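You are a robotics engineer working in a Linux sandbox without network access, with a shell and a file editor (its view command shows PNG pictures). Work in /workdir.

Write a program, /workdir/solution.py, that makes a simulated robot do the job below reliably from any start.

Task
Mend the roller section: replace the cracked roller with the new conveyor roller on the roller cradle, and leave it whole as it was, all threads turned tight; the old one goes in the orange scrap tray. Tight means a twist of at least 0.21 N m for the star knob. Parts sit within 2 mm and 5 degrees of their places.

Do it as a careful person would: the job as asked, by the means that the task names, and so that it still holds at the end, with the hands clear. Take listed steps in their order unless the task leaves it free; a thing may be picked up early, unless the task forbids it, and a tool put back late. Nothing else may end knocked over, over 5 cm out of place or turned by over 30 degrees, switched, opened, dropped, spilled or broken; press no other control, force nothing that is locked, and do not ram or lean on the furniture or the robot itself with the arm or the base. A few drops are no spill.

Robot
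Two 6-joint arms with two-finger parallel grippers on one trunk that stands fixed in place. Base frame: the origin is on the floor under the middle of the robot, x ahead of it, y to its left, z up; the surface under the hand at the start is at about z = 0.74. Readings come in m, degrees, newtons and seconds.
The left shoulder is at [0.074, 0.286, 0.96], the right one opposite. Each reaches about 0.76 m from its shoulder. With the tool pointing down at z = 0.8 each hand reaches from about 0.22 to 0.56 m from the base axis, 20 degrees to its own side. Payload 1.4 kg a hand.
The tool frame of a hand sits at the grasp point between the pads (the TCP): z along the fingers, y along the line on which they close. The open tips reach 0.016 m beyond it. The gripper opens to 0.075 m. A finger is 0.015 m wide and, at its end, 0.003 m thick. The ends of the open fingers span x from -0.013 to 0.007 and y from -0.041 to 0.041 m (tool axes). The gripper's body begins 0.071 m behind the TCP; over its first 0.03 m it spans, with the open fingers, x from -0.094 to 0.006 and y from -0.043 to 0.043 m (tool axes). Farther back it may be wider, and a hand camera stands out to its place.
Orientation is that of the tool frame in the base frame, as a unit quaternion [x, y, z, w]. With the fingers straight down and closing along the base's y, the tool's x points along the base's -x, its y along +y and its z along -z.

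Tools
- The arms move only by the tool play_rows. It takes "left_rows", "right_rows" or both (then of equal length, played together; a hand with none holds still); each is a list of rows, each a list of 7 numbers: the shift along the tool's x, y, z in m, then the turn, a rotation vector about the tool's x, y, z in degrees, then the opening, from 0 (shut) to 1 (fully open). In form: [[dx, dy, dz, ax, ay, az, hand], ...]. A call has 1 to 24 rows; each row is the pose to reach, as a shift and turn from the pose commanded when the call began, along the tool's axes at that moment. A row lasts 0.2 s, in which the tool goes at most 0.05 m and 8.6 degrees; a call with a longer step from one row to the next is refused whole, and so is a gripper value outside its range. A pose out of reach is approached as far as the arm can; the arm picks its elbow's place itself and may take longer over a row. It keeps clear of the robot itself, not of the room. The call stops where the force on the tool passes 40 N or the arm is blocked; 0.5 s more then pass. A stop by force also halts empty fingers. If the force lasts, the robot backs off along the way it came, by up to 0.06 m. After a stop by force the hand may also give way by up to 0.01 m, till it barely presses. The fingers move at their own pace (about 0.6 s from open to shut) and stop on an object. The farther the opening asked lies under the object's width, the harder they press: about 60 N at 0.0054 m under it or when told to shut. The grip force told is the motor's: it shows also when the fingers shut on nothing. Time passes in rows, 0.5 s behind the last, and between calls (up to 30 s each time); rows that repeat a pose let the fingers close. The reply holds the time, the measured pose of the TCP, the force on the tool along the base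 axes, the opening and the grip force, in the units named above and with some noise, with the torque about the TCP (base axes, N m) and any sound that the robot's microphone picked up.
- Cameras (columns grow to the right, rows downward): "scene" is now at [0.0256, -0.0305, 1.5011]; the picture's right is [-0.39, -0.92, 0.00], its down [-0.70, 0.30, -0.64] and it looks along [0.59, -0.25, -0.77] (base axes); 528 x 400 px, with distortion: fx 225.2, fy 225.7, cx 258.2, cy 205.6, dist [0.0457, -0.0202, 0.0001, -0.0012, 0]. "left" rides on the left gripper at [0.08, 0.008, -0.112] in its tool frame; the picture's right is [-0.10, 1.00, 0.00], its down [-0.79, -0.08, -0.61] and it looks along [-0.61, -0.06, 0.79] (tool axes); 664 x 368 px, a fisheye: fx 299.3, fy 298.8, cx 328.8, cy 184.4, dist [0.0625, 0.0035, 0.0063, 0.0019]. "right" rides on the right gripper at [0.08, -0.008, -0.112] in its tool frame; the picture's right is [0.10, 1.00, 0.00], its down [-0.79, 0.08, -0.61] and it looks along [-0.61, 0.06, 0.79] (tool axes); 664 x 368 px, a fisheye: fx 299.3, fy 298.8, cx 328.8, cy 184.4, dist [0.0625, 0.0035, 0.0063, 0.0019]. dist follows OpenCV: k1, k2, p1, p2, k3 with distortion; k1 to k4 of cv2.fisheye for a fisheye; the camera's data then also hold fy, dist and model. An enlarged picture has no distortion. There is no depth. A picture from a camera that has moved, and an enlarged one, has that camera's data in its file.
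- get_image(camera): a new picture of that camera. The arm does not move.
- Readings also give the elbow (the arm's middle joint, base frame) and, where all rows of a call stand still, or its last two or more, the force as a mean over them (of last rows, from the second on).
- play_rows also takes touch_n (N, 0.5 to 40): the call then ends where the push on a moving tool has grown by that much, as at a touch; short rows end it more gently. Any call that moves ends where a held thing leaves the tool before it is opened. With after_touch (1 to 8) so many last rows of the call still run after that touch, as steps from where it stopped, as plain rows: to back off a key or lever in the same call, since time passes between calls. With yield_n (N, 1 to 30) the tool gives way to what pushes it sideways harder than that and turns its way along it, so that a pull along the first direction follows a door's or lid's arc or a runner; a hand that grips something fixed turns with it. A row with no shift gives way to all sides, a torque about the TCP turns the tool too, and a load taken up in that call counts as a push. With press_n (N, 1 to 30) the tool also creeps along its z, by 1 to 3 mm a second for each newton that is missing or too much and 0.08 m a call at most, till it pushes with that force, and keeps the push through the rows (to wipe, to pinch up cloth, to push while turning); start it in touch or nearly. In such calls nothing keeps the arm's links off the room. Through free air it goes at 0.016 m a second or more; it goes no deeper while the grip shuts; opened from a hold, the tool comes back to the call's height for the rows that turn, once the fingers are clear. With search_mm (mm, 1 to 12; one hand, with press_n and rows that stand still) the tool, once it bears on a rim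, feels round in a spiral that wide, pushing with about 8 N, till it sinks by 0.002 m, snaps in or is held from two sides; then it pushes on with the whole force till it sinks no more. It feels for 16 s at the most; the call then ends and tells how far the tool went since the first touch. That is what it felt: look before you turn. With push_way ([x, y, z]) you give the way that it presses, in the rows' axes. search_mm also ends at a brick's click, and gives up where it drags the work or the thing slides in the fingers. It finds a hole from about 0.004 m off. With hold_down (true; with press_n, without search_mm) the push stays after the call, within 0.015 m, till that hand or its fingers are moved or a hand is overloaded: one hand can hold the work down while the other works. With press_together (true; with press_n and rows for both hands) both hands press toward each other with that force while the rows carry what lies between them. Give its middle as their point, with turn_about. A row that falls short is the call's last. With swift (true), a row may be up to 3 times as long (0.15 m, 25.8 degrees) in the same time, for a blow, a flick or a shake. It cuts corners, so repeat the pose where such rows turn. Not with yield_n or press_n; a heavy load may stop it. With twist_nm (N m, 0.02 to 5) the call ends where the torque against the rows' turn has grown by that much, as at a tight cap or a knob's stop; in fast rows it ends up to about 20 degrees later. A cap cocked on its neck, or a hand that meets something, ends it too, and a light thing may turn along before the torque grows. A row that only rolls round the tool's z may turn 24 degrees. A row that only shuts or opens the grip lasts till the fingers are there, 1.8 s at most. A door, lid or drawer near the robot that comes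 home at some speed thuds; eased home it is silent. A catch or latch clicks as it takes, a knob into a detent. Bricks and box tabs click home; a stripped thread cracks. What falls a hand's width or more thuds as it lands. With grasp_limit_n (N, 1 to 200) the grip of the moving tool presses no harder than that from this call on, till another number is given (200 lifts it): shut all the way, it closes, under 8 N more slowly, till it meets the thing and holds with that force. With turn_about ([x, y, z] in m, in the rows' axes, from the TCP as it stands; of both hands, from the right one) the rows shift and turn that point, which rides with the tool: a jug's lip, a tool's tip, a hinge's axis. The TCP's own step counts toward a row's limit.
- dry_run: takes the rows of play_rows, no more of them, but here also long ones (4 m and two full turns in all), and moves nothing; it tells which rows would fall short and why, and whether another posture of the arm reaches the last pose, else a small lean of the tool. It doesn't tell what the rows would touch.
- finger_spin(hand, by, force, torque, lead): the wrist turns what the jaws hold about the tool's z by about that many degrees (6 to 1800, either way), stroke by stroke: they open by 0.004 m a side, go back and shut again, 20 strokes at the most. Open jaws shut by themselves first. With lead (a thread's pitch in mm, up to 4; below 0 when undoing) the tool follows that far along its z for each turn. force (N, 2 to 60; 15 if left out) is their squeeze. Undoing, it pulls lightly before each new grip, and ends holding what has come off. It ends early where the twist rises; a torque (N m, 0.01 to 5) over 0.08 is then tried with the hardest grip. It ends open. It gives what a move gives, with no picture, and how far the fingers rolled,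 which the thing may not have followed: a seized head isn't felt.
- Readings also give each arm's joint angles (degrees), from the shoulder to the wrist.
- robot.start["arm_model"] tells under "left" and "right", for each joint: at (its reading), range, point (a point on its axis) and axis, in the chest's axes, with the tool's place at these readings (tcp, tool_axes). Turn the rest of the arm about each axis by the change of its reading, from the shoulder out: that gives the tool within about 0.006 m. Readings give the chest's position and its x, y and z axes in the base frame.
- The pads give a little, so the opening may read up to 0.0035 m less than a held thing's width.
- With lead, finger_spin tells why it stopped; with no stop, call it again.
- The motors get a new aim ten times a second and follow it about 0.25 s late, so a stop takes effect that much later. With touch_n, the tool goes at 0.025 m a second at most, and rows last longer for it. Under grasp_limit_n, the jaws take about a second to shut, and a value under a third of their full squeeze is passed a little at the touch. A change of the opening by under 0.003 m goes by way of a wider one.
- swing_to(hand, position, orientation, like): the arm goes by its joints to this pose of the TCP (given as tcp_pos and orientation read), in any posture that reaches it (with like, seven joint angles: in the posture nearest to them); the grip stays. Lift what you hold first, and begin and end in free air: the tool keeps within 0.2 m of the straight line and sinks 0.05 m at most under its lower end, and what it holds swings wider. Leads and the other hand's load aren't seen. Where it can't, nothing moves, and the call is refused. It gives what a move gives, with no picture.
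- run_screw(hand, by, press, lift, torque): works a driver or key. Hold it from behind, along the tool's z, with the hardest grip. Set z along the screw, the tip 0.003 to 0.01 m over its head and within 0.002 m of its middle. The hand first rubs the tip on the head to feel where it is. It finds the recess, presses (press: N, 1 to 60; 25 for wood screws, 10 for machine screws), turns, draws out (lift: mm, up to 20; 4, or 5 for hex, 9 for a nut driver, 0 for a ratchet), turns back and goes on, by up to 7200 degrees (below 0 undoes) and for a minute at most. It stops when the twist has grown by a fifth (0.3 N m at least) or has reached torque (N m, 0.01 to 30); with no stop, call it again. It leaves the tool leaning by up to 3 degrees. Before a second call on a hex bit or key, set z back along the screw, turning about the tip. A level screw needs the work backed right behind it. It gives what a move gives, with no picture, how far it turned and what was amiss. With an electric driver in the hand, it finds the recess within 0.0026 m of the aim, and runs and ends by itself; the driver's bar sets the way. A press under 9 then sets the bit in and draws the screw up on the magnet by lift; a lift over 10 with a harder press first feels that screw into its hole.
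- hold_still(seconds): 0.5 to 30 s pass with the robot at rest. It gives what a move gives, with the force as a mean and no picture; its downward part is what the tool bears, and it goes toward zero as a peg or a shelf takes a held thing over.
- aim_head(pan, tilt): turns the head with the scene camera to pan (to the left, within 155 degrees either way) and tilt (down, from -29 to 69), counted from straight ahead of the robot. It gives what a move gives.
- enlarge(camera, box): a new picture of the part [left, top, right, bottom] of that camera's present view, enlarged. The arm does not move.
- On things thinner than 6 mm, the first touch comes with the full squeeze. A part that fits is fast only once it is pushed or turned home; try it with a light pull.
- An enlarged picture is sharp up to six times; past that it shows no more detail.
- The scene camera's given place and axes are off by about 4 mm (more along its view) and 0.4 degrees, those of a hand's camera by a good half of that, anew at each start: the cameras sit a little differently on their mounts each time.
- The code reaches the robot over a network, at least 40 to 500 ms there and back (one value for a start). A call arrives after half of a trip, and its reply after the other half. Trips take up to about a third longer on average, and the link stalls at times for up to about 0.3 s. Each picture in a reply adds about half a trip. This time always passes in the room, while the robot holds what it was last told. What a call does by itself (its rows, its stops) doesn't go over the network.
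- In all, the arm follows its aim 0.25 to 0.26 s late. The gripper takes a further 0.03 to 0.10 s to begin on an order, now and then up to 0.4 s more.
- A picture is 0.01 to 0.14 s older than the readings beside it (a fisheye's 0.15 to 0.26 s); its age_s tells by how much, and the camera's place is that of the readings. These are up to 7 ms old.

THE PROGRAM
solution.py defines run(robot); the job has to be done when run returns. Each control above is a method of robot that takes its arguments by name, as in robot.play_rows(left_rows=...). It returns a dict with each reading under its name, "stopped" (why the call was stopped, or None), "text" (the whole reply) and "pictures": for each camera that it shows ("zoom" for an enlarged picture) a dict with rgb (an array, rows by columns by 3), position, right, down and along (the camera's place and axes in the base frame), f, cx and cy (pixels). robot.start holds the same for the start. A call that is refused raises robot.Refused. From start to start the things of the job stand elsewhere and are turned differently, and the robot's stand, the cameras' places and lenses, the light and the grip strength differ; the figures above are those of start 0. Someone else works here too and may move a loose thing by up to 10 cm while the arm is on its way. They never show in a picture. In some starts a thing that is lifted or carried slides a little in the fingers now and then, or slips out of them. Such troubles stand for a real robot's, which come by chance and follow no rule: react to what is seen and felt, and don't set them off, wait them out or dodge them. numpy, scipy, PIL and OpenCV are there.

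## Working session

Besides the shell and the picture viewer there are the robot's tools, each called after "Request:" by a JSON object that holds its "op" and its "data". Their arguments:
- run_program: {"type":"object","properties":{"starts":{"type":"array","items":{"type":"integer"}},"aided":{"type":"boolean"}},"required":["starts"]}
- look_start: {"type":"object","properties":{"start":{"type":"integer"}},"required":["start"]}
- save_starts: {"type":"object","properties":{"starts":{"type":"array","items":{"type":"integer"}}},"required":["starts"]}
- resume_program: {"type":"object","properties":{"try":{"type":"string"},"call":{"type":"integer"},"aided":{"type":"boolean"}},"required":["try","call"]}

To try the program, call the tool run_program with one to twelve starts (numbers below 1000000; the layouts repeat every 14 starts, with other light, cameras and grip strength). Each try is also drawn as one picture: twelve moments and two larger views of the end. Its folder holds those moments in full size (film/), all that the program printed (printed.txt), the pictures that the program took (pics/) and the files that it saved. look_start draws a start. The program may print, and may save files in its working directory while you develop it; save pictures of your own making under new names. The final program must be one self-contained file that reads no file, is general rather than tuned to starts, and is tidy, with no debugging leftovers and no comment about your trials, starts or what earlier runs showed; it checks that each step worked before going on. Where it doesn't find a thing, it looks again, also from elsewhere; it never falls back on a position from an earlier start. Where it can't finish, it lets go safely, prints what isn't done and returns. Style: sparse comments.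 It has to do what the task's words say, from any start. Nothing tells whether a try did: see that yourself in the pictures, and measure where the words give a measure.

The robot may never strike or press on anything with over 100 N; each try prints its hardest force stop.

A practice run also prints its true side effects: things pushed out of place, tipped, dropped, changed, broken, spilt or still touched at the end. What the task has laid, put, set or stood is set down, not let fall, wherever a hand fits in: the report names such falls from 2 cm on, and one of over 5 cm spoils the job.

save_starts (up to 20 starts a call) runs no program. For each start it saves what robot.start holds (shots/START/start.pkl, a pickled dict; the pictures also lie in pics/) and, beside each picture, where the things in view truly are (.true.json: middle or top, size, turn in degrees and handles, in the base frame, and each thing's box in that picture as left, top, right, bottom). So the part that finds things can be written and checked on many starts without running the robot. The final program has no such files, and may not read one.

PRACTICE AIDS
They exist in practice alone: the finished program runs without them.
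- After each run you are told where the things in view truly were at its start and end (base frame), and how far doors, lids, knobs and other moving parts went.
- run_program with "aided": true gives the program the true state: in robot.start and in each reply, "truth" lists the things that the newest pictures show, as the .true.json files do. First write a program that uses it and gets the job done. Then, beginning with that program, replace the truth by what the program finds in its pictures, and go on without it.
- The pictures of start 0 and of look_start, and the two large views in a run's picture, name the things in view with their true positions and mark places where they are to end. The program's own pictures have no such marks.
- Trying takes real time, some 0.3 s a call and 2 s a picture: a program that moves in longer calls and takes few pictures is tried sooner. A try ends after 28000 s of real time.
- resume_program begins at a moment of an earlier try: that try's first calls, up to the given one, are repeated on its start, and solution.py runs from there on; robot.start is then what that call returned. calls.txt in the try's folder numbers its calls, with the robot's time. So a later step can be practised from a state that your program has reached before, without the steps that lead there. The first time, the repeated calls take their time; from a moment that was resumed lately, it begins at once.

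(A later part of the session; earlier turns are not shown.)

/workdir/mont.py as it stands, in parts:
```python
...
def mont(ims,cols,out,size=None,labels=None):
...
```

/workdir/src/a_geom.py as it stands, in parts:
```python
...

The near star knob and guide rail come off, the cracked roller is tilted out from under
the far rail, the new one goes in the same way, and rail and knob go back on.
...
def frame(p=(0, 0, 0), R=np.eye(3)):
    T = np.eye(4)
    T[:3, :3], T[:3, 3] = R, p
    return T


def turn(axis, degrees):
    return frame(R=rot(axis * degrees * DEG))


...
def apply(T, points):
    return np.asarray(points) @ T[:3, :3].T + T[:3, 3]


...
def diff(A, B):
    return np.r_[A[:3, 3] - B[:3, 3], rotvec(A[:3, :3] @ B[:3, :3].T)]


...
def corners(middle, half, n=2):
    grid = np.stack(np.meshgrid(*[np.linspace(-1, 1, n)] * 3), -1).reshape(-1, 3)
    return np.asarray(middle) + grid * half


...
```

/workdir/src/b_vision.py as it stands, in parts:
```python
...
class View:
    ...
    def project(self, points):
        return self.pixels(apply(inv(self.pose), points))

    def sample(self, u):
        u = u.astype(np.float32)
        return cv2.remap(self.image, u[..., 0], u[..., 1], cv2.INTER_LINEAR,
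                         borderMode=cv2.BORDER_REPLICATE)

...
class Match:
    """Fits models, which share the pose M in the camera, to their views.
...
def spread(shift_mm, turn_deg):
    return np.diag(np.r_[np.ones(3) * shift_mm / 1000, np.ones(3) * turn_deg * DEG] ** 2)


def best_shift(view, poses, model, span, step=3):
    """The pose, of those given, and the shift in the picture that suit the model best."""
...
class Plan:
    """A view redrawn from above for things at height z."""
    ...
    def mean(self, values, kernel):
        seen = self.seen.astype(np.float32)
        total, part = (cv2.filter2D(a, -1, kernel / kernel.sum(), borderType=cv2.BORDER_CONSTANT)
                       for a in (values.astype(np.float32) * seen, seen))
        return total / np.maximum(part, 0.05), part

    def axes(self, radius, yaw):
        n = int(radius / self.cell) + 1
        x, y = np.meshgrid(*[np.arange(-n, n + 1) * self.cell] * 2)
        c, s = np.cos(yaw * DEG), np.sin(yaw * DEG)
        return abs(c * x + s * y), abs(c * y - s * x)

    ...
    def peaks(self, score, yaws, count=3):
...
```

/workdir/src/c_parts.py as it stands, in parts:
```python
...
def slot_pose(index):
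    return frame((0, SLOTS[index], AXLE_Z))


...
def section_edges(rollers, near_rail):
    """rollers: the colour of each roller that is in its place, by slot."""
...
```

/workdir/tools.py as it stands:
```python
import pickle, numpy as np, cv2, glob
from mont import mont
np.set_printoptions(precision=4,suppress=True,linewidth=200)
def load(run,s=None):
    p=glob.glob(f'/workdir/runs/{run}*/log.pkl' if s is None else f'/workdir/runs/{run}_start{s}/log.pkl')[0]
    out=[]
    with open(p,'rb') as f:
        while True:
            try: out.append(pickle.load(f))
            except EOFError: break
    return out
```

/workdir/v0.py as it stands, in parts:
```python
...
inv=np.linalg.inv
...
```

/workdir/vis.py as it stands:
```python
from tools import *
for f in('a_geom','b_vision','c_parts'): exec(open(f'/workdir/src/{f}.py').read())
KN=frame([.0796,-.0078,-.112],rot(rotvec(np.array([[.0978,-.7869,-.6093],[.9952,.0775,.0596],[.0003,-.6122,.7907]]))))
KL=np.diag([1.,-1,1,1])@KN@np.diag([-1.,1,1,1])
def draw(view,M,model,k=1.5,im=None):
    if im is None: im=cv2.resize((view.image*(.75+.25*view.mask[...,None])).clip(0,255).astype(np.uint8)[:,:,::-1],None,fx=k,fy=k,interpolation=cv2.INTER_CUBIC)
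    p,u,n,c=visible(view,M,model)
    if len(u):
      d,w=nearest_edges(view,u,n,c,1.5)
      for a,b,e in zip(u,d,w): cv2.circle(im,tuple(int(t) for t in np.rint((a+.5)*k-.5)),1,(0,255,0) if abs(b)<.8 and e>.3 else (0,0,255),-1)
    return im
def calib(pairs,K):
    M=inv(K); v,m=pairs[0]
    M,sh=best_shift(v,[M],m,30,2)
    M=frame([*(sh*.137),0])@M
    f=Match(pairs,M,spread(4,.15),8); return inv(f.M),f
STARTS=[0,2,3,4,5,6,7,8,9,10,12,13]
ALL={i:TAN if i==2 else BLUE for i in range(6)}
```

```bash
cd /workdir && cat src/x2.py src/x3.py mont.py truth.py; ls runs/013_start0 runs/013_start0/pics; cat runs/013_start0/calls.txt
```

```text
def run(robot):
    robot=Logged(robot); S=frame([.515,-.15,.79])
    L=Hand(robot,'left',S); A=Hand(robot,'right',S)
    A.K=frame([.0045,-.0036,-.008])@KN
    L.go(frame([-.26,.55,.2],ori(0)))
    m=section()
    A.go(frame([-.06,0,.11],ori(0)),hold=2); A.locate(m,30)
    A.go(frame([-.06,0,.08],ori(60)),hold=2); A.locate(m)
    A.g=.045/.075
    A.go(frame([-.06,0,.07],ori(-90)),hold=2); A.locate(m)
    z=.038
    def sweep(a,b,z0,z1,step,hold=0,**kw):
        n=int(np.ceil(abs(b-a)/step)); Hs=[frame([-.06,0,z0+(z1-z0)*min(1,i/3)],ori(a+(b-a)*i/n)) for i in range(1,n+1)]; Hs+=Hs[-1:]*hold
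        r=A.play(A.rows(A.aims(Hs)),**kw); A.say('sweep',Hs[-1]); return r
    A.go(frame([-.06,0,z],ori(-90)),step=.01)
    for i in range(16):
        if i%4==0: A.servo(frame([-.06,0,z],ori(-90)),m,.001,2)
        A.free=False
        A.grip(0,1,grasp_limit_n=200 if i==0 else 25)
        z0=A.pose[2,3]
        sweep(-90,120,z,z+.010,15,hold=1,swift=True); z+=.00058
        if A.pose[2,3]-z0>.005:
            break
        A.go(frame([-.06,0,z],ori(120)))
        A.grip(.045,1); A.free=True
        sweep(120,-90,z,z,22,swift=True)
    print('strokes',i+1)
    A.go(frame([-.06,0,.07],ori(120)),step=.01); A.free=True
    A.go(frame([-.2,0.05,.07],ori(0))); 
    A.go(frame([-.2,0.05,-.02],ori(0)),step=.02)
    A.go(frame([-.2,0.05,-.045],ori(0)),step=.005,touch_n=3)
    A.grip(.045,1,grasp_limit_n=200)
    A.go(frame([-.2,0.05,.06],ori(0)),step=.02)
    A.go(frame([-.06,0,.06],ori(90))); A.servo(frame([-.06,0,.06],ori(90)),m,.001,2)
    H=frame([-.06,0,.021],ori(90)); A.go(H,step=.01,hold=1); A.servo(H,m,.001,3)
    A.grip(0,2); A.locate(m); A.view([210,100,450,300])
    A.go(frame([-.06,0,.075],ori(90)),step=.005,hold=1); m=section(False); A.locate(m); A.view([180,0,480,300])
    A.go(frame([-.15,0,.075],ori(90)),step=.02)
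    A.go(frame([-.15,0,-.015],ori(90)),step=.02)
    A.go(frame([-.15,0,-.045],ori(90)),step=.005,touch_n=4)
    A.grip(.04,1)
    A.go(frame([-.15,0,.06],ori(90)),step=.02)
    for p,yaw,tilt,box in [([-.06,-.0254,.03],0,0,[250,40,420,180]),([-.07,-.01,.03],90,0,[250,20,420,180]),([-.02,-.0254,.03],90,0,[330,40,500,200]),([-.07,-.09,.03],90,0,[250,60,420,200]),([.03,-.0254,.03],0,25,[250,60,420,200]),([.0,-.0254,.03],90,0,[150,40,320,180])]:
        A.g=1; A.go(frame([*p[:2],.055],ori(yaw,tilt)),hold=2); A.locate(m); A.view(box); robot.note('cam',A.pose@A.K)
    A.go(frame([-.0,-.0254,.06],ori(0)),hold=1)
    keep('k',L,A)
    H=frame([-.015,-.0254,.0],ori(0)); A.grip(.04,1); A.go(H,step=.01); A.servo(H,m,.001,3)
    A.grip(0,1,grasp_limit_n=20); A.free=False; A.view([210,100,450,300])
    piv=np.array([.051,-.0254,-.005])
    for a in (3,6,9,12,15,18,21):
        Q=frame(piv)@frame(R=rot(Y*np.radians(a)))@frame(-piv)
        A.go(Q@H,turn=2,hold=1); A.locate(section(False,False))
    A.view([210,40,450,300])
    for d in (.005,.01,.015,.02,.03):
        A.go(Q@frame([-d,0,0])@H,step=.005,hold=1); A.locate(section(False,False))
    A.view([210,40,450,300])
def run(robot):
    robot=Logged(robot)
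    L,A=restore('/workdir/runs/011_start1/k.pkl',robot)
    m=section(False); m2=section(False,False)
    A.locate(m,20); A.grip(.042,1)
    A.go(frame([-.015,-.0254,.05],ori(0,25)),hold=1); A.locate(m)
    H=frame([-.005,-.0254,-.001],ori(0,25)); A.go(H,step=.01); A.servo(H,m,.001,3)
    A.grip(0,1,grasp_limit_n=30); A.free=False
    def snap():
        A.locate(m2); robot.note('cam',A.pose@A.K)
    snap()
    piv=np.array([.054,-.0254,-.0055])
    def at(a,d,dz=0): return frame([0,0,dz])@frame(piv)@frame(R=rot(Y*np.radians(a)))@frame(-piv)@frame([-d,0,0])@H
    for a,d in [(5,0),(9,.002),(12,.003),(12,.008),(12,.014),(12,.02)]:
        A.go(at(a,d),turn=2,step=.004,hold=1); snap()
    A.free=True
    A.go(at(12,.02,.02),step=.01,hold=1); snap(); A.view([210,20,450,260])
    keep('k',L,A)
    A.servo(at(12,.014),m2,.0006,4); snap()
    A.free=False
    for a,d in [(12,.008),(12,.002),(10,-.002),(5,-.002),(0,0)]:
        A.go(at(a,d),turn=2,step=.003,hold=1); snap()
    A.grip(.042,1); A.free=True
    A.go(frame([-.015,-.0254,.04],ori(0,25)),hold=1); A.locate(m);A.view([210,20,450,260])
import cv2,sys,numpy as np,glob
def mont(ims,cols,out,size=None,labels=None):
    size=size or ims[0].shape[1::-1]
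    R=[]
    for i,im in enumerate(ims):
        s=min(size[0]/im.shape[1],size[1]/im.shape[0]); im=cv2.resize(im,None,fx=s,fy=s,interpolation=cv2.INTER_AREA if s<1 else cv2.INTER_CUBIC)
        c=np.zeros((size[1],size[0],3),np.uint8); c[:im.shape[0],:im.shape[1]]=im[:size[1],:size[0]]
        if labels: cv2.putText(c,str(labels[i]),(4,16),0,0.5,(0,255,255),1)
        R.append(c)
    while len(R)%cols: R.append(R[0]*0)
    cv2.imwrite(out,np.vstack([np.hstack(R[i:i+cols]) for i in range(0,len(R),cols)]))
if __name__=='__main__':
    fs=sys.argv[3:]
    w,h=map(int,sys.argv[2].split('x'))
    mont([cv2.imread(f) for f in fs],int(sys.argv[1]),'/workdir/pics/a.png',(w,h),[f.split('/')[-1] for f in fs])
import json
def things(s):
    seen={}
    for c in ['scene','left','right']:
        d=json.load(open(f'shots/{s}/pics/000_{c}.true.json'))
        for t in d['things']:
            key=(t['name'],tuple(t.get('centre',t.get('top'))))
            seen[key]=t
    return [t for k,t in sorted(seen.items())]
runs/013_start0:
calls.txt
film
film.png
log.pkl
pics
printed.txt
solution.py

runs/013_start0/pics:
000_left.json
000_left.png
000_right.json
000_right.png
000_scene.json
000_scene.png
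005_scene.json
005_scene.png
006_zoom.json
006_zoom.png
007_zoom.json
007_zoom.png
009_right.json
009_right.png
012_zoom.json
012_zoom.png
014_zoom.json
014_zoom.png
018_right.json
018_right.png
019_zoom.json
019_zoom.png
021_right.json
021_right.png
026_left.json
026_left.png
028_zoom.json
028_zoom.png
030_zoom.json
030_zoom.png
034_left.json
034_left.png
1 4.2 s play_rows
2 7.5 s play_rows
3 8.8 s aim_head
4 9.0 s get_image
5 9.3 s enlarge
6 9.7 s enlarge
7 13.2 s play_rows
8 13.4 s get_image
9 14.7 s play_rows
10 14.9 s enlarge
11 16.6 s play_rows
12 16.8 s enlarge
13 18.2 s play_rows
14 20.8 s play_rows
15 21.2 s get_image
16 21.5 s enlarge
17 24.4 s play_rows
18 24.6 s get_image
19 26.6 s play_rows
20 31.9 s play_rows
21 32.2 s get_image
22 33.4 s play_rows
23 33.6 s enlarge
24 35.2 s play_rows
25 35.5 s enlarge
26 36.7 s play_rows
27 38.6 s play_rows
28 38.9 s get_image
```

View /workdir/start0/pics/000_scene.png

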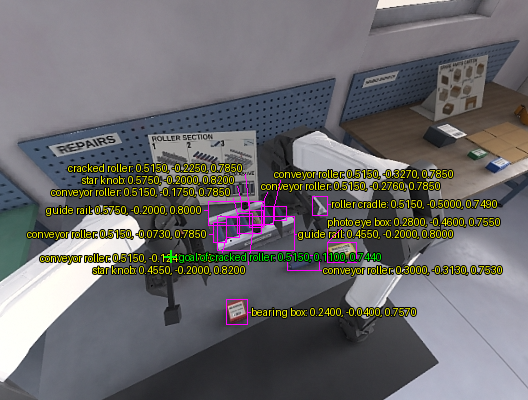

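```bash
cd /workdir && python3 mont.py 3 600x455 runs/013_start{0,2,3,4,5,6,7,8,9}/pics/005_scene.png && cp pics/a.png pics/b.png && python3 mont.py 3 600x455 runs/013_start{0,4,7}/pics/006_zoom.png runs/013_start{0,4,7}/pics/007_zoom.png; cat runs/013_start0/pics/006_zoom.json
```

```text
{"position": [0.0194, -0.0238, 1.4909], "right": [-0.3421, -0.9397, 0.0], "down": [-0.7967, 0.2901, -0.5303], "along": [0.4983, -0.1814, -0.8478], "f": 977.8, "cx": 251.7, "cy": 240.8, "age_s": 0.047}
```

View /workdir/pics/b.png

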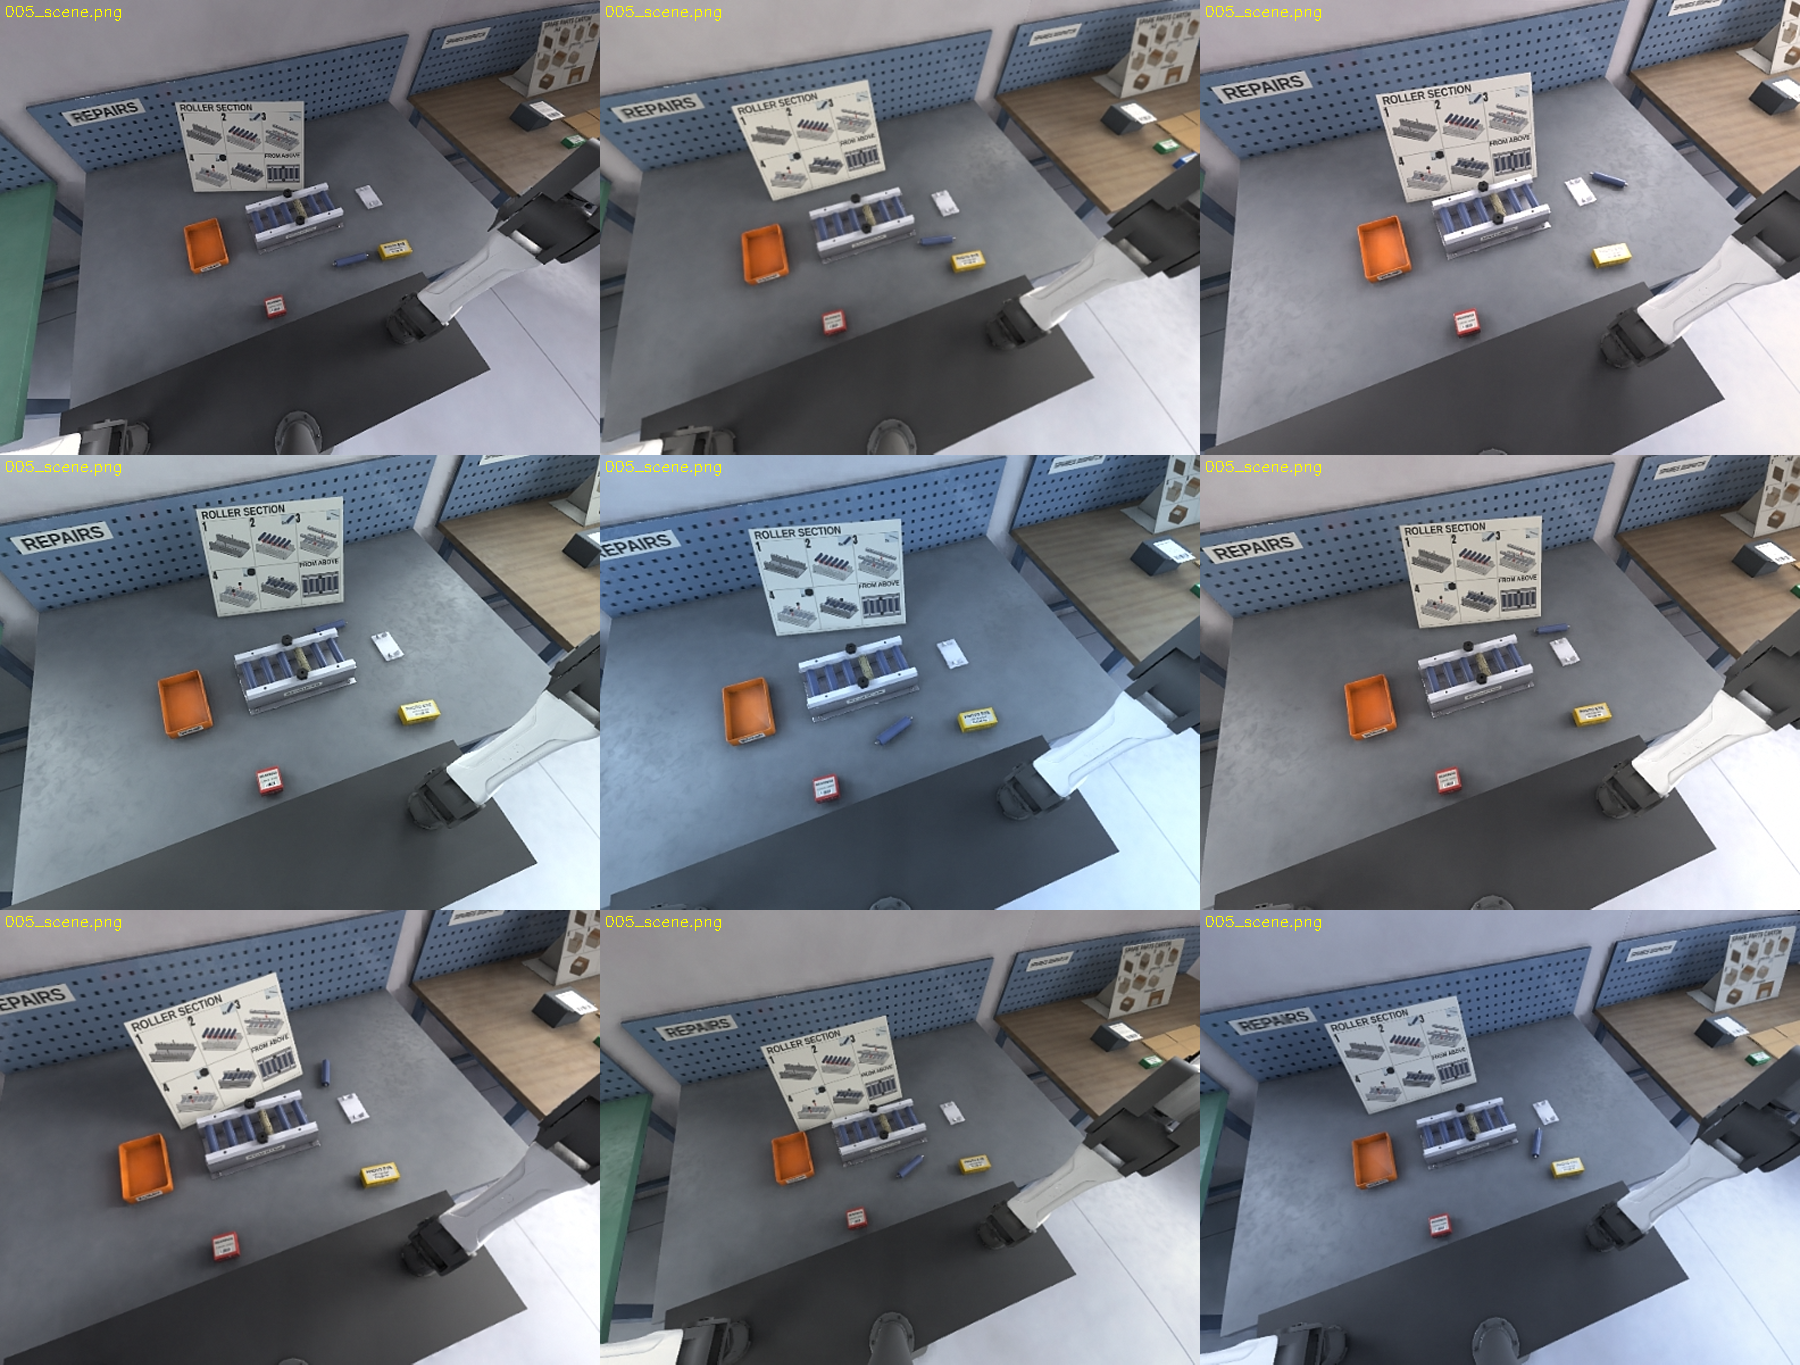

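View /workdir/pics/a.png

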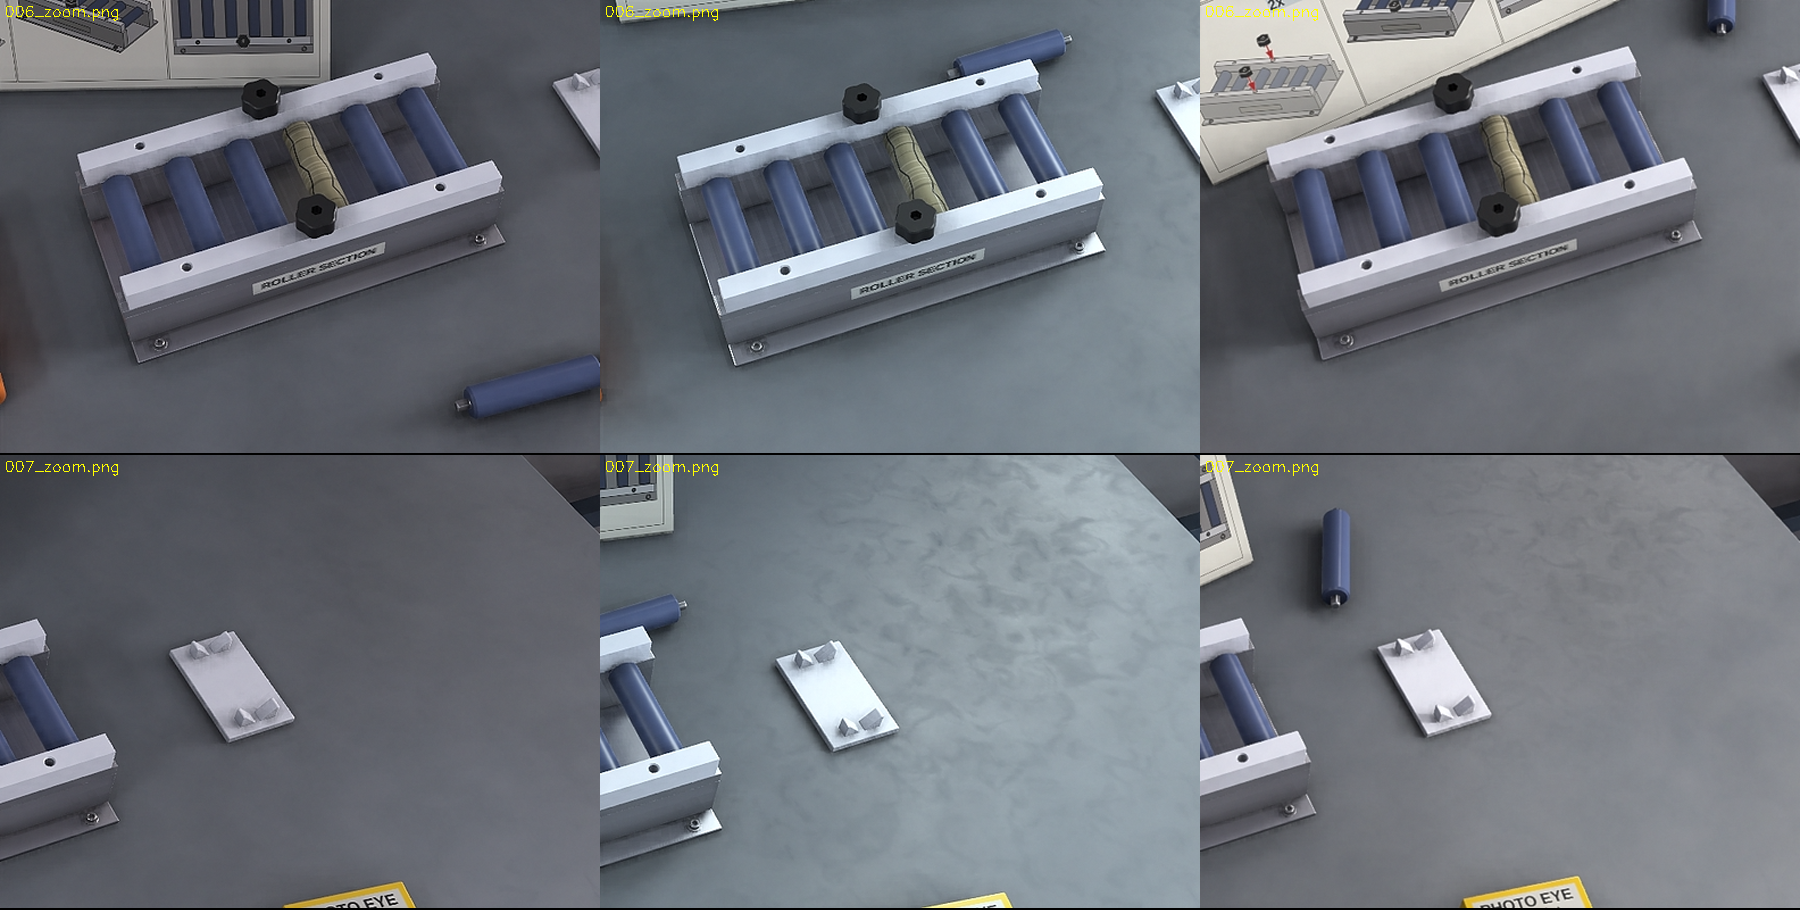

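```bash
cd /workdir && cat > t10.py <<'EOF'
from vis import *
ims=[]
for s in STARTS:
    L=load('013',s); yc=[t['centre'][1] for t in L[0][2]['truth'] if t['name']=='guide rail'][0]; S=frame([.515,yc,.79])
    pics=[o['pictures'] for k,kw,o in L if k in('get_image','enlarge') and kw['camera']=='scene']
    v=View(pics[0]['scene']); z=View(pics[1]['zoom'])
    plan=Plan(v,.81,(.2,-.6),(.8,.6),.004)
    def rails(yaw):
        a,b=plan.axes(.19,yaw)
        off=abs(a-RAIL_X)
        return plan.mean(plan.light,1.*((off<.008)&(b<.15)))[0]-plan.mean(plan.light,1.*((off>.018)&(off<.04)&(b<.15)|(off<.012)&(b>.158)&(b<.18)))[0]
    pk=plan.peaks(rails,np.arange(-45,46,3),3)
    T=pk[0][1]@frame([0,0,-.02])
    m=section_edges({},True)
    M,sh=best_shift(z,[inv(z.pose)@T@turn(Z,a) for a in(-2,-1,0,1,2)],m,24,2)
    M=frame([*(sh*M[2,3]),0])@M
    f=Match([(z,m)],M,spread(20,np.array([.4,.4,3])),6)
    Sg=z.given@f.M
    print(s,[round(float(a),2) for a,b in pk],(diff(T,S)[[0,1,5]]*[1000,1000,57]).round(1),'%.2f %d'%(f.share,f.count),(diff(Sg,S)*np.repeat([1000,57.3],3)).round(1))
    v.pose=inv(Sg)@v.given; z.pose=inv(Sg)@z.given
    col=np.array([np.median(np.log(z.sample(z.project(apply(slot_pose(i),corners((0,0,.011),(.03,.004,0),5)))[None])[0]+4),0) for i in range(6)])
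    print('   blue',(col[:,2]-col[:,0]).round(2))
    p=Plan(v,TABLE,(-.4,-.6),(.4,.6),.004)
    g=np.hypot(cv2.Sobel(p.logs,-1,1,0),cv2.Sobel(p.logs,-1,0,1)).max(-1)/8
    ch=norm(p.logs-p.light[...,None],axis=-1)
    busy=(g>.035)|(ch>.15)|~p.seen
    busy=cv2.morphologyEx(busy.astype(np.uint8),cv2.MORPH_CLOSE,np.ones((3,3)))
    n,lab,st,_=cv2.connectedComponentsWithStats(1-busy,connectivity=4)
    near=norm(p.points[...,:2],axis=-1)<.3
    free=lab==np.bincount(lab[near&(lab>0)]).argmax()
    im=(np.exp(p.logs)*110).clip(0,255).astype(np.uint8)[:,:,::-1].copy(); im[~free,1]=im[~free,1]//2
    ims.append(np.ascontiguousarray(im.transpose(1,0,2)[::-1,::-1]))
mont(ims,3,'pics/a.png',(600,400))
EOF
python3 t10.py
```

```text
0 [0.7, 0.59, 0.58] [-7. -4.  0.] 0.99 329 [ 0.1 -5.4 -4.7 -0.4 -0.2  0.6]
   blue [ 0.35  0.37 -0.34  0.37  0.36  0.35]
2 [0.66, 0.55, 0.54] [-3.  4.  0.] 0.99 332 [ 4.9  0.6 -2.2  0.1 -0.4 -0.1]
   blue [ 0.35  0.34 -0.35  0.34  0.34  0.35]
3 [0.53, 0.44, 0.42] [-7.  8.  0.] 0.98 324 [ 1.5  5.2 -6.2  0.  -0.1  0.4]
   blue [ 0.34  0.35 -0.31  0.36  0.35  0.36]
4 [0.65, 0.54, 0.52] [-11.  -4.   0.] 0.98 323 [-6.5 -5.2 -3.3 -0.1  0.  -0.3]
   blue [ 0.33  0.34 -0.31  0.35  0.34  0.35]
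5 [0.65, 0.54, 0.53] [-3.  4.  0.] 1.00 335 [ 6.6  1.  -8.  -0.1 -0.4 -0.2]
   blue [ 0.36  0.36 -0.35  0.35  0.36  0.36]
6 [0.68, 0.57, 0.56] [-7.  6.  0.] 1.00 332 [ 0.2  3.  -3.1  0.1 -0.3  0.1]
   blue [ 0.34  0.34 -0.34  0.32  0.31  0.32]
7 [0.64, 0.54, 0.52] [-3.  4.  0.] 0.98 328 [ 2.3  1.8 -0.1 -0.2 -0.3  0.2]
   blue [ 0.36  0.35 -0.33  0.36  0.35  0.37]
8 [0.62, 0.52, 0.48] [-7.  2.  0.] 0.99 331 [ 2.2 -0.1 -6.3 -0.  -0.1 -0.2]
   blue [ 0.35  0.35 -0.34  0.34  0.33  0.33]
9 [0.66, 0.55, 0.54] [ 5. -8.  0.] 0.98 326 [ 4.  -8.5  3.7 -0.1 -0.5 -0.2]
   blue [ 0.35  0.35 -0.33  0.34  0.34  0.34]
10 [0.65, 0.54, 0.53] [-3.  6.  0.] 0.98 328 [ 2.   4.5 -4.3  0.1 -0.3  0.1]
   blue [ 0.36  0.35 -0.33  0.35  0.35  0.35]
12 [0.67, 0.57, 0.55] [-11.   0.   0.] 0.99 328 [-7.5  0.7  4.1 -0.   0.1  0. ]
   blue [ 0.35  0.35 -0.32  0.34  0.34  0.34]
13 [0.55, 0.47, 0.44] [1. 0. 0.] 1.00 333 [-0.2 -0.1  8.9 -0.1 -0.3 -0. ]
   blue [ 0.35  0.34 -0.33  0.34  0.34  0.36]
```

View /workdir/pics/a.png

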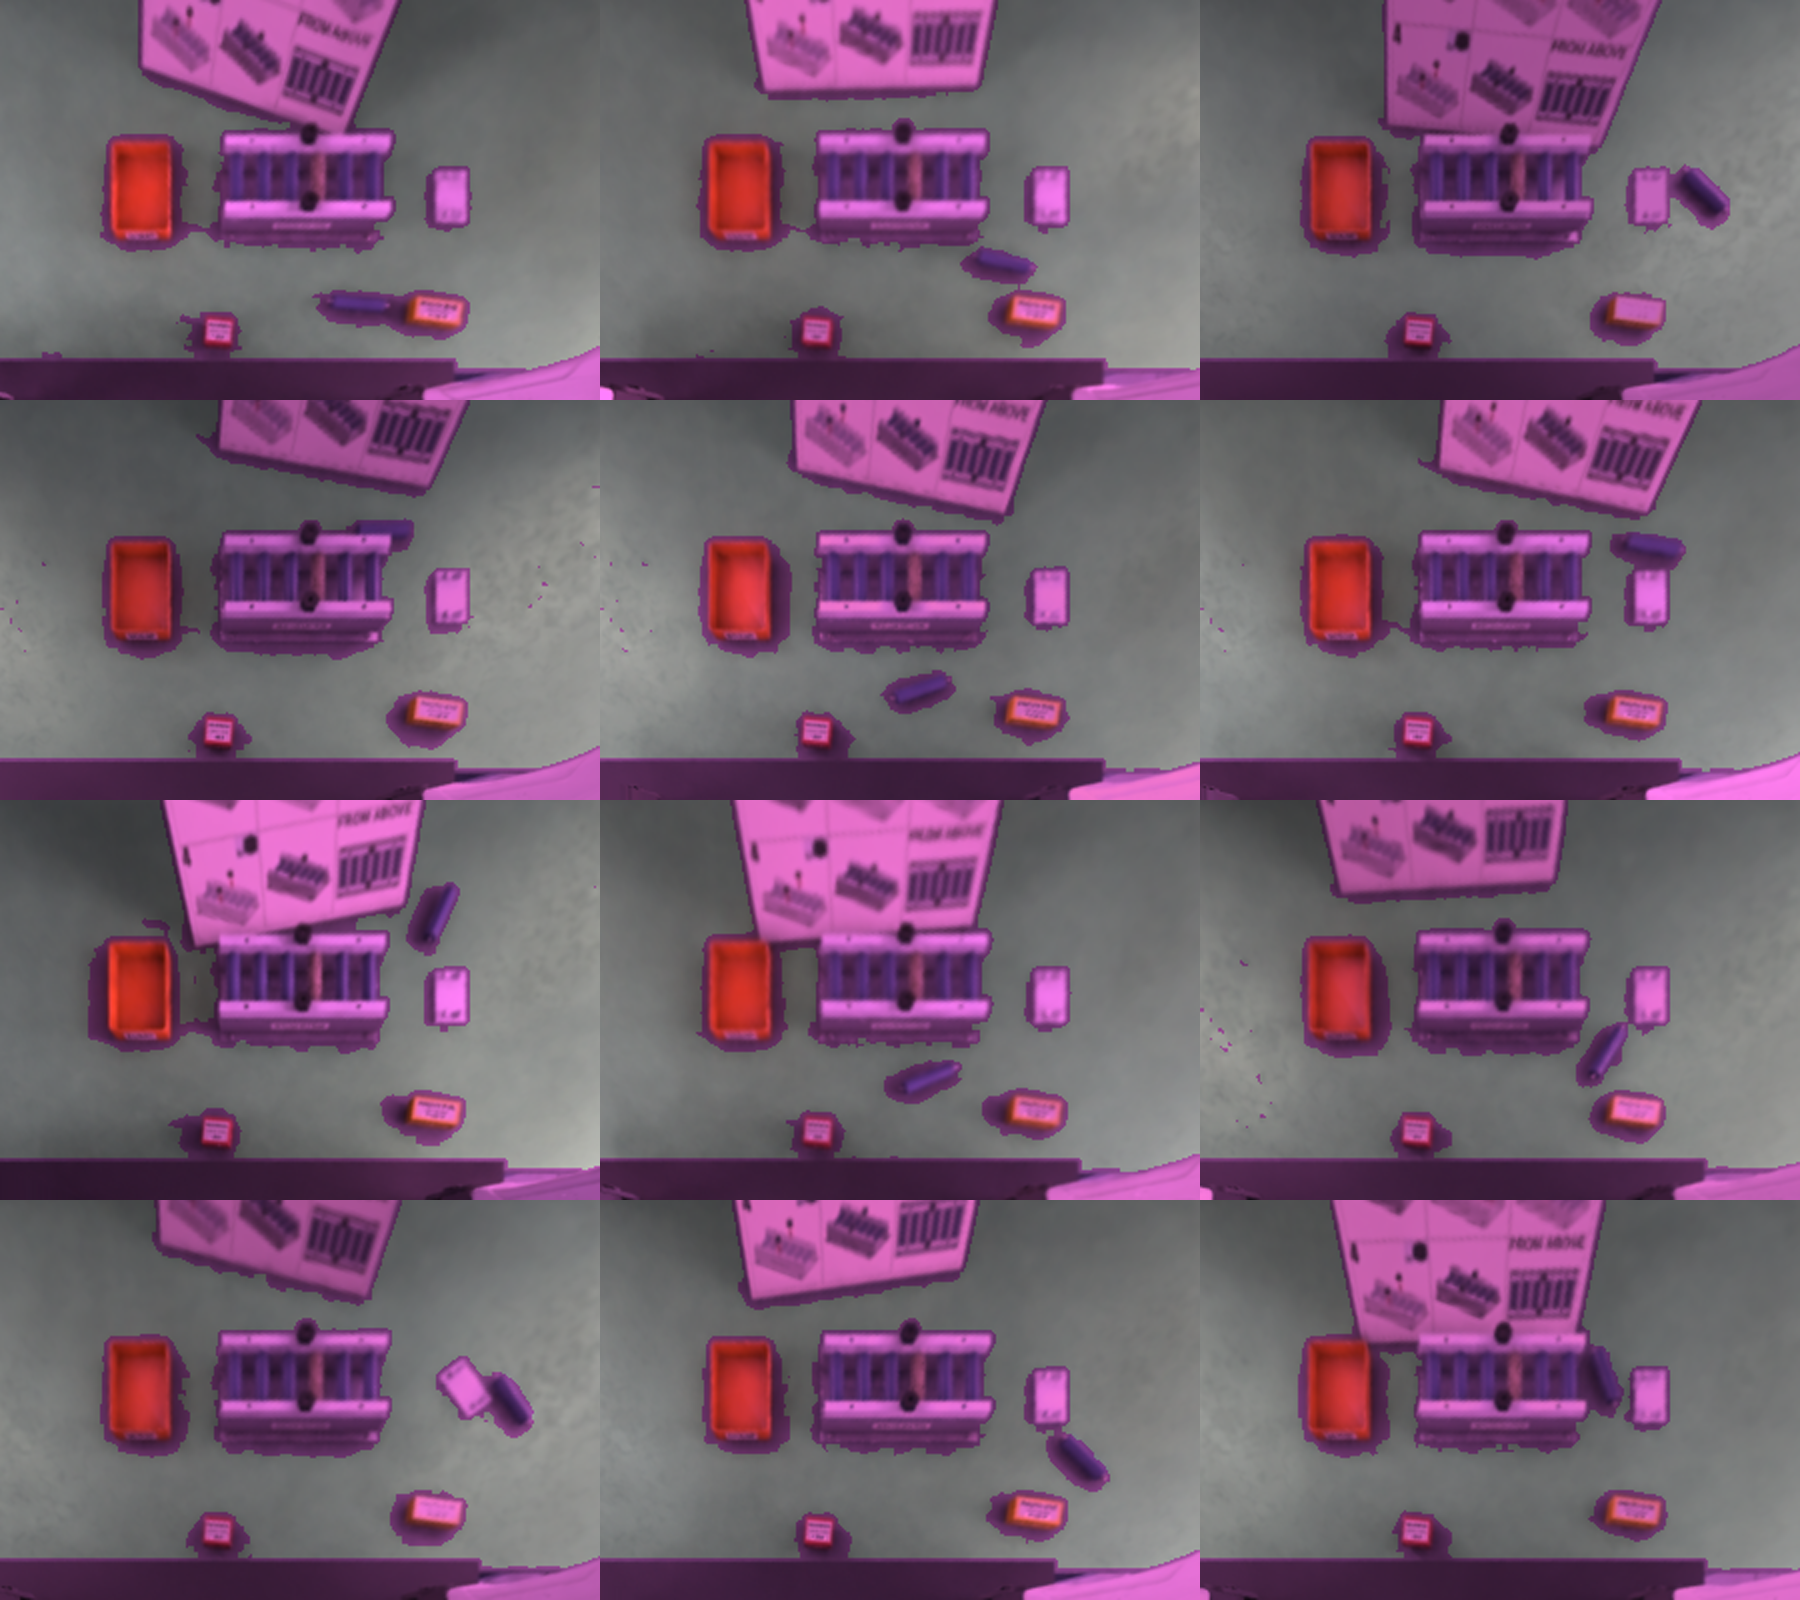

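```bash
cd /workdir && python3 - <<'EOF'
from tools import *
L=load('013',10)
print(L[0][2].keys())
print(L[0][2]['truth'][:3])
print([ (t['name'],t.get('centre'),t.get('yaw_deg',t.get('turn'))) for t in L[0][2]['truth'] if 'cradle' in t['name']])
for k,kw,o in L[1:4]: print(k,o.keys(),o['pictures'].keys())
print(L[1][2]['text'])
print(L[0][2]['arm_model']['right']['range'])
L=load('011')
for k,kw,o in L:
    if k=='play_rows' and o['stopped']: print(o['stopped'],'|',o['text'][:300])
EOF
cat runs/011_start1/printed.txt | sed -n 8,30p | cut -c1-200
```

```text
dict_keys(['stopped', 'text', 't', 'left_tcp_pos', 'left_orientation', 'left_ft_force', 'left_moment', 'left_opening', 'left_grip_force', 'left_joint angles', 'left_elbow', 'right_tcp_pos', 'right_orientation', 'right_ft_force', 'right_moment', 'right_opening', 'right_grip_force', 'right_joint angles', 'right_elbow', 'chest position', 'chest axes', 'head pan, tilt', 'truth', 'pictures', 'arm_model'])
[{'name': 'conveyor roller', 'centre': [0.515, -0.023, 0.785], 'size': [0.025, 0.121, 0.025], 'yaw': -90.0, 'tilt': 0, 'foot_top_z': [0.772, 0.797]}, {'name': 'conveyor roller', 'centre': [0.515, -0.074, 0.785], 'size': [0.025, 0.121, 0.025], 'yaw': -90.0, 'tilt': 0, 'foot_top_z': [0.772, 0.797]}, {'name': 'conveyor roller', 'centre': [0.515, -0.125, 0.785], 'size': [0.025, 0.121, 0.025], 'yaw': -90.0, 'tilt': 0, 'foot_top_z': [0.772, 0.797]}]
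[('roller cradle', [0.531, -0.48, 0.749], None)]
play_rows dict_keys(['stopped', 'text', 't', 'left_tcp_pos', 'left_orientation', 'left_ft_force', 'left_moment', 'left_opening', 'left_grip_force', 'left_joint angles', 'left_elbow', 'right_tcp_pos', 'right_orientation', 'right_ft_force', 'right_moment', 'right_opening', 'right_grip_force', 'right_joint angles', 'right_elbow', "left joints allow a turn about the tool's z of", 'chest position', 'chest axes', 'head pan, tilt', 'truth', 'pictures']) dict_keys([])
play_rows dict_keys(['stopped', 'text', 't', 'left_tcp_pos', 'left_orientation', 'left_ft_force', 'left_moment', 'left_opening', 'left_grip_force', 'left_joint angles', 'left_elbow', 'right_tcp_pos', 'right_orientation', 'right_ft_force', 'right_moment', 'right_opening', 'right_grip_force', 'right_joint angles', 'right_elbow', "right joints allow a turn about the tool's z of", 'chest position', 'chest axes', 'head pan, tilt', 'truth', 'pictures']) dict_keys([])
aim_head dict_keys(['stopped', 'text', 't', 'left_tcp_pos', 'left_orientation', 'left_ft_force', 'left_moment', 'left_opening', 'left_grip_force', 'left_joint angles', 'left_elbow', 'right_tcp_pos', 'right_orientation', 'right_ft_force', 'right_moment', 'right_opening', 'right_grip_force', 'right_joint angles', 'right_elbow', 'chest position', 'chest axes', 'head pan, tilt', 'truth', 'pictures']) dict_keys([])
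t: 4.1
left_tcp_pos: [0.1177, 0.5983, 0.9805]
left_orientation: [-0.609, 0.793, 0.002, 0.001]
left_ft_force: [0.3, -0.8, -0.2]
left_moment: [0.01, -0.02, 0.01]
left_opening: 0.075
left_grip_force: 0.2
left_joint angles: [-78.4, 16.4, 0.0, 85.6, 77.8, 90.1, -3.4]
left_elbow: [0.0782, 0.3913, 1.2109]
right_tcp_pos: [0.305, -0.2496, 0.9919]
right_orientation: [0.002, 1.0, 0.002, -0.002]
right_ft_force: [0.9, 0.5, 0.3]
right_moment: [0.0, 0.01, 0.02]
right_opening: 0.075
right_grip_force: 0.1
right_joint angles: [9.7, 4.8, 0.0, 96.9, 78.5, 89.7, 9.9]
right_elbow: [0.1023, -0.2918, 1.2234]
left joints allow a turn about the tool's z of: [120.0, -120.0]
chest position: [0.0, -0.0001, 0.9601]
chest axes: [[1.0, 0.0001, 0.0], [-0.0001, 1.0, 0.0], [0.0, 0.0, 1.0]]
head pan, tilt: [-17.5, 57.2]
[[-148.0, 173.0], [-88.0, 118.0], [0.0, 0.0], [2.0, 175.0], [-88.0, 88.0], [2.0, 178.0], [-118.0, 118.0]]
stopped in row 5 (right hand): the force on the tool changed by as much as was asked; the commanded pose now lies on the row's line, as far along as the tool got | t: 142.7
left_tcp_pos: [0.2547, 0.4017, 0.9928]
left_orientation: [0.0, 1.0, 0.004, 0.0]
left_ft_force: [0.6, 0.6, 0.6]
left_moment: [0.0, -0.01, -0.04]
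left_opening: 0.0751
left_grip_force: 0.1
left_joint angles: [-22.9, -2.9, 0.0, 104.6, 78.2, 90.3, -22.9]
left_elbow: [0.0654, 0.3032, 1.2245]
righ
stopped in row 5 (right hand): the force on the tool changed by as much as was asked; the commanded pose now lies on the row's line, as far along as the tool got | t: 168.6
left_tcp_pos: [0.2547, 0.4016, 0.9928]
left_orientation: [0.0, 1.0, 0.004, 0.0]
left_ft_force: [0.4, 0.4, -0.8]
left_moment: [0.01, 0.06, 0.0]
left_opening: 0.0751
left_grip_force: 0.1
left_joint angles: [-22.9, -2.9, 0.0, 104.6, 78.2, 90.3, -22.9]
left_elbow: [0.0674, 0.302, 1.2229]
right_
stopped in row 2 (right hand): the force on the tool passed its limit at 127 N (the readings are from after the stop); the commanded pose is now the measured one | t: 214.1
left_tcp_pos: [0.2546, 0.4018, 0.9927]
left_orientation: [0.0, 1.0, 0.004, 0.0]
left_ft_force: [-0.2, 0.2, -0.4]
left_moment: [-0.02, 0.0, -0.03]
left_opening: 0.0751
left_grip_force: 0.1
left_joint angles: [-22.9, -2.9, 0.0, 104.6, 78.2, 90.3, -22.9]
left_elbow: [0.064, 0.3033, 1.2249]
rig
stopped in row 8 (right hand): the force on the tool passed its limit at 45 N (the readings are from after the stop); the commanded pose is now the measured one | t: 235.6
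left_tcp_pos: [0.2547, 0.4017, 0.9927]
left_orientation: [0.0, 1.0, 0.004, 0.0]
left_ft_force: [-0.1, 0.3, -0.4]
left_moment: [-0.03, -0.02, -0.01]
left_opening: 0.0751
left_grip_force: 0.1
left_joint angles: [-22.9, -2.9, 0.0, 104.6, 78.2, 90.3, -22.9]
left_elbow: [0.064, 0.3033, 1.2249]
r
[8] 17.1 go r at [-59.6  -0.7  40.1] err [ 0.4 -0.7  2.1 -0.  -0.3  0.1] F [-0.2, -0.6, 0.2] M [0.0, 0.02, 0.0] open 0.0451 0.0 
  locate good 0.85 innov [-0.8  0.2 -0.3 -0.4 -0.2 -0.1] pose [-59.3  -0.4  40.2]
[10] 18.9 go r at [-61.4   0.4  37.5] err [-1.4  0.4 -0.5  0.1  0.1 -0. ] F [-1.0, -0.3, -0.5] M [0.04, 0.0, -0.01] open 0.0451 0.3 
  locate good 0.84 innov [ 0.1  0.3  0.  -0.2 -0.1  0. ] pose [-60.8   0.7  37.5]
[12] 20.8 go r at [-60.2  -0.1  38. ] err [-0.2 -0.1 -0.   0.1 -0.1 -0. ] F [-0.8, 0.8, 0.2] M [-0.01, 0.0, -0.01] open 0.0451 0.0 
[13] 22.4 grip r at [-59.4  -0.1  37.9] err  F [0.0, -1.1, 0.5] M [0.03, -0.25, 0.0] open 0.0309 52.0 
[14] 26.2 sweep r at [-59.3  -1.5  40.4] err [ 0.7 -1.5 -7.6 -0.4 -0.  -0.5] F [1.7, 0.9, -1.8] M [-0.04, -0.12, -0.06] open 0.0309 51.2 
[15] 27.2 go r at [-59.4  -1.1  39.3] err [ 0.6 -1.1  0.7 -0.4 -0.  -0.5] F [0.4, 0.8, 1.7] M [0.08, 0.0, -0.02] open 0.0309 52.3 
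[16] 28.3 grip r at [-59.8  -1.2  38. ] err  F [0.6, 0.9, -0.8] M [-0.04, 0.03, -0.02] open 0.0448 0.0 
[17] 31.1 sweep r at [-60.9  -0.5  35.5] err [-0.9 -0.5 -3.1  0.   0.3  0. ] F [0.9, 1.0, 0.3] M [0.0, 0.03, 0.01] open 0.0448 0.1 
[18] 32.6 grip r at [-59.6  -0.1  36.6] err  F [1.1, -0.2, 0.3] M [-0.06, 0.21, 0.04] open 0.0312 23.3 
[19] 36.4 sweep r at [-60.7   0.1  39.1] err [-0.7  0.1 -9.5  0.1  0.5 -0.3] F [0.3, -0.1, -2.7] M [-0.01, -0.03, -0.06] open 0.0312 23.2 
[20] 37.3 go r at [-59.9  -0.1  38.2] err [ 0.1 -0.1 -1.   0.2  0.3 -0.4] F [1.0, 0.9, 4.2] M [-0.05, 0.18, -0.02] open 0.0312 23.6 
[21] 38.7 grip r at [-60.   -0.1  38.2] err  F [0.1, -0.1, 0.3] M [0.0, 0.01, 0.02] open 0.0453 0.1 
[22] 41.5 sweep r at [-61.5   0.6  36.3] err [-1.5  0.6 -2.9  0.   0.3  0.4] F [-2.4, 0.2, 0.7] M [0.0, -0.02, 0.03] open 0.0453 0.0 
[23] 43.0 grip r at [-59.3   0.6  37.1] err  F [1.3, 0.2, -0.8] M [-0.01, 0.28, 0.07] open 0.031 23.4 
[24] 46.8 sweep r at [-60.   -0.7  39.7] err [ 0.  -0.7 -9.5  0.1  0.4 -0.2] F [3.4, 0.0, -2.6] M [0.0, -0.03, -0.03] open 0.031 23.4 
[25] 47.8 go r at [-59.5  -0.3  38.5] err [ 0.5 -0.3 -1.3  0.1  0.2 -0.2] F [-0.7, -0.2, 1.8] M [0.07, -0.01, 0.0] open 0.031 23.5 
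[26] 48.9 grip r at [-59.8  -0.8  38.4] err  F [1.1, 0.9, -0.5] M [0.04, -0.01, 0.0] open 0.0456 0.1 
[27] 51.7 sweep r at [-60.9  -0.9  38.5] err [-0.9 -0.9 -1.3  0.   0.3 -0.2] F [1.8, 0.3, -0.2] M [0.0, 0.01, -0.02] open 0.0456 0.1 
[28] 53.2 grip r at [-59.3  -0.1  38.4] err  F [1.6, -0.2, 0.2] M [-0.02, 0.08, 0.04] open 0.0308 23.9 
[29] 57.0 sweep r at [-60.4  -1.2  40.7] err [-0.4 -1.2 -9.   0.1  0.8 -0.3] F [0.0, -0.9, -2.2] M [0.01, -0.02, -0.04] open 0.0308 23.3 
[30] 57.9 go r at [-59.5  -0.7  39.7] err [ 0.5 -0.7 -0.6  0.1  0.6 -0.3] F [0.8, 1.0, 3.0] M [-0.01, 0.12, -0.01] open 0.0308 23.5 
```

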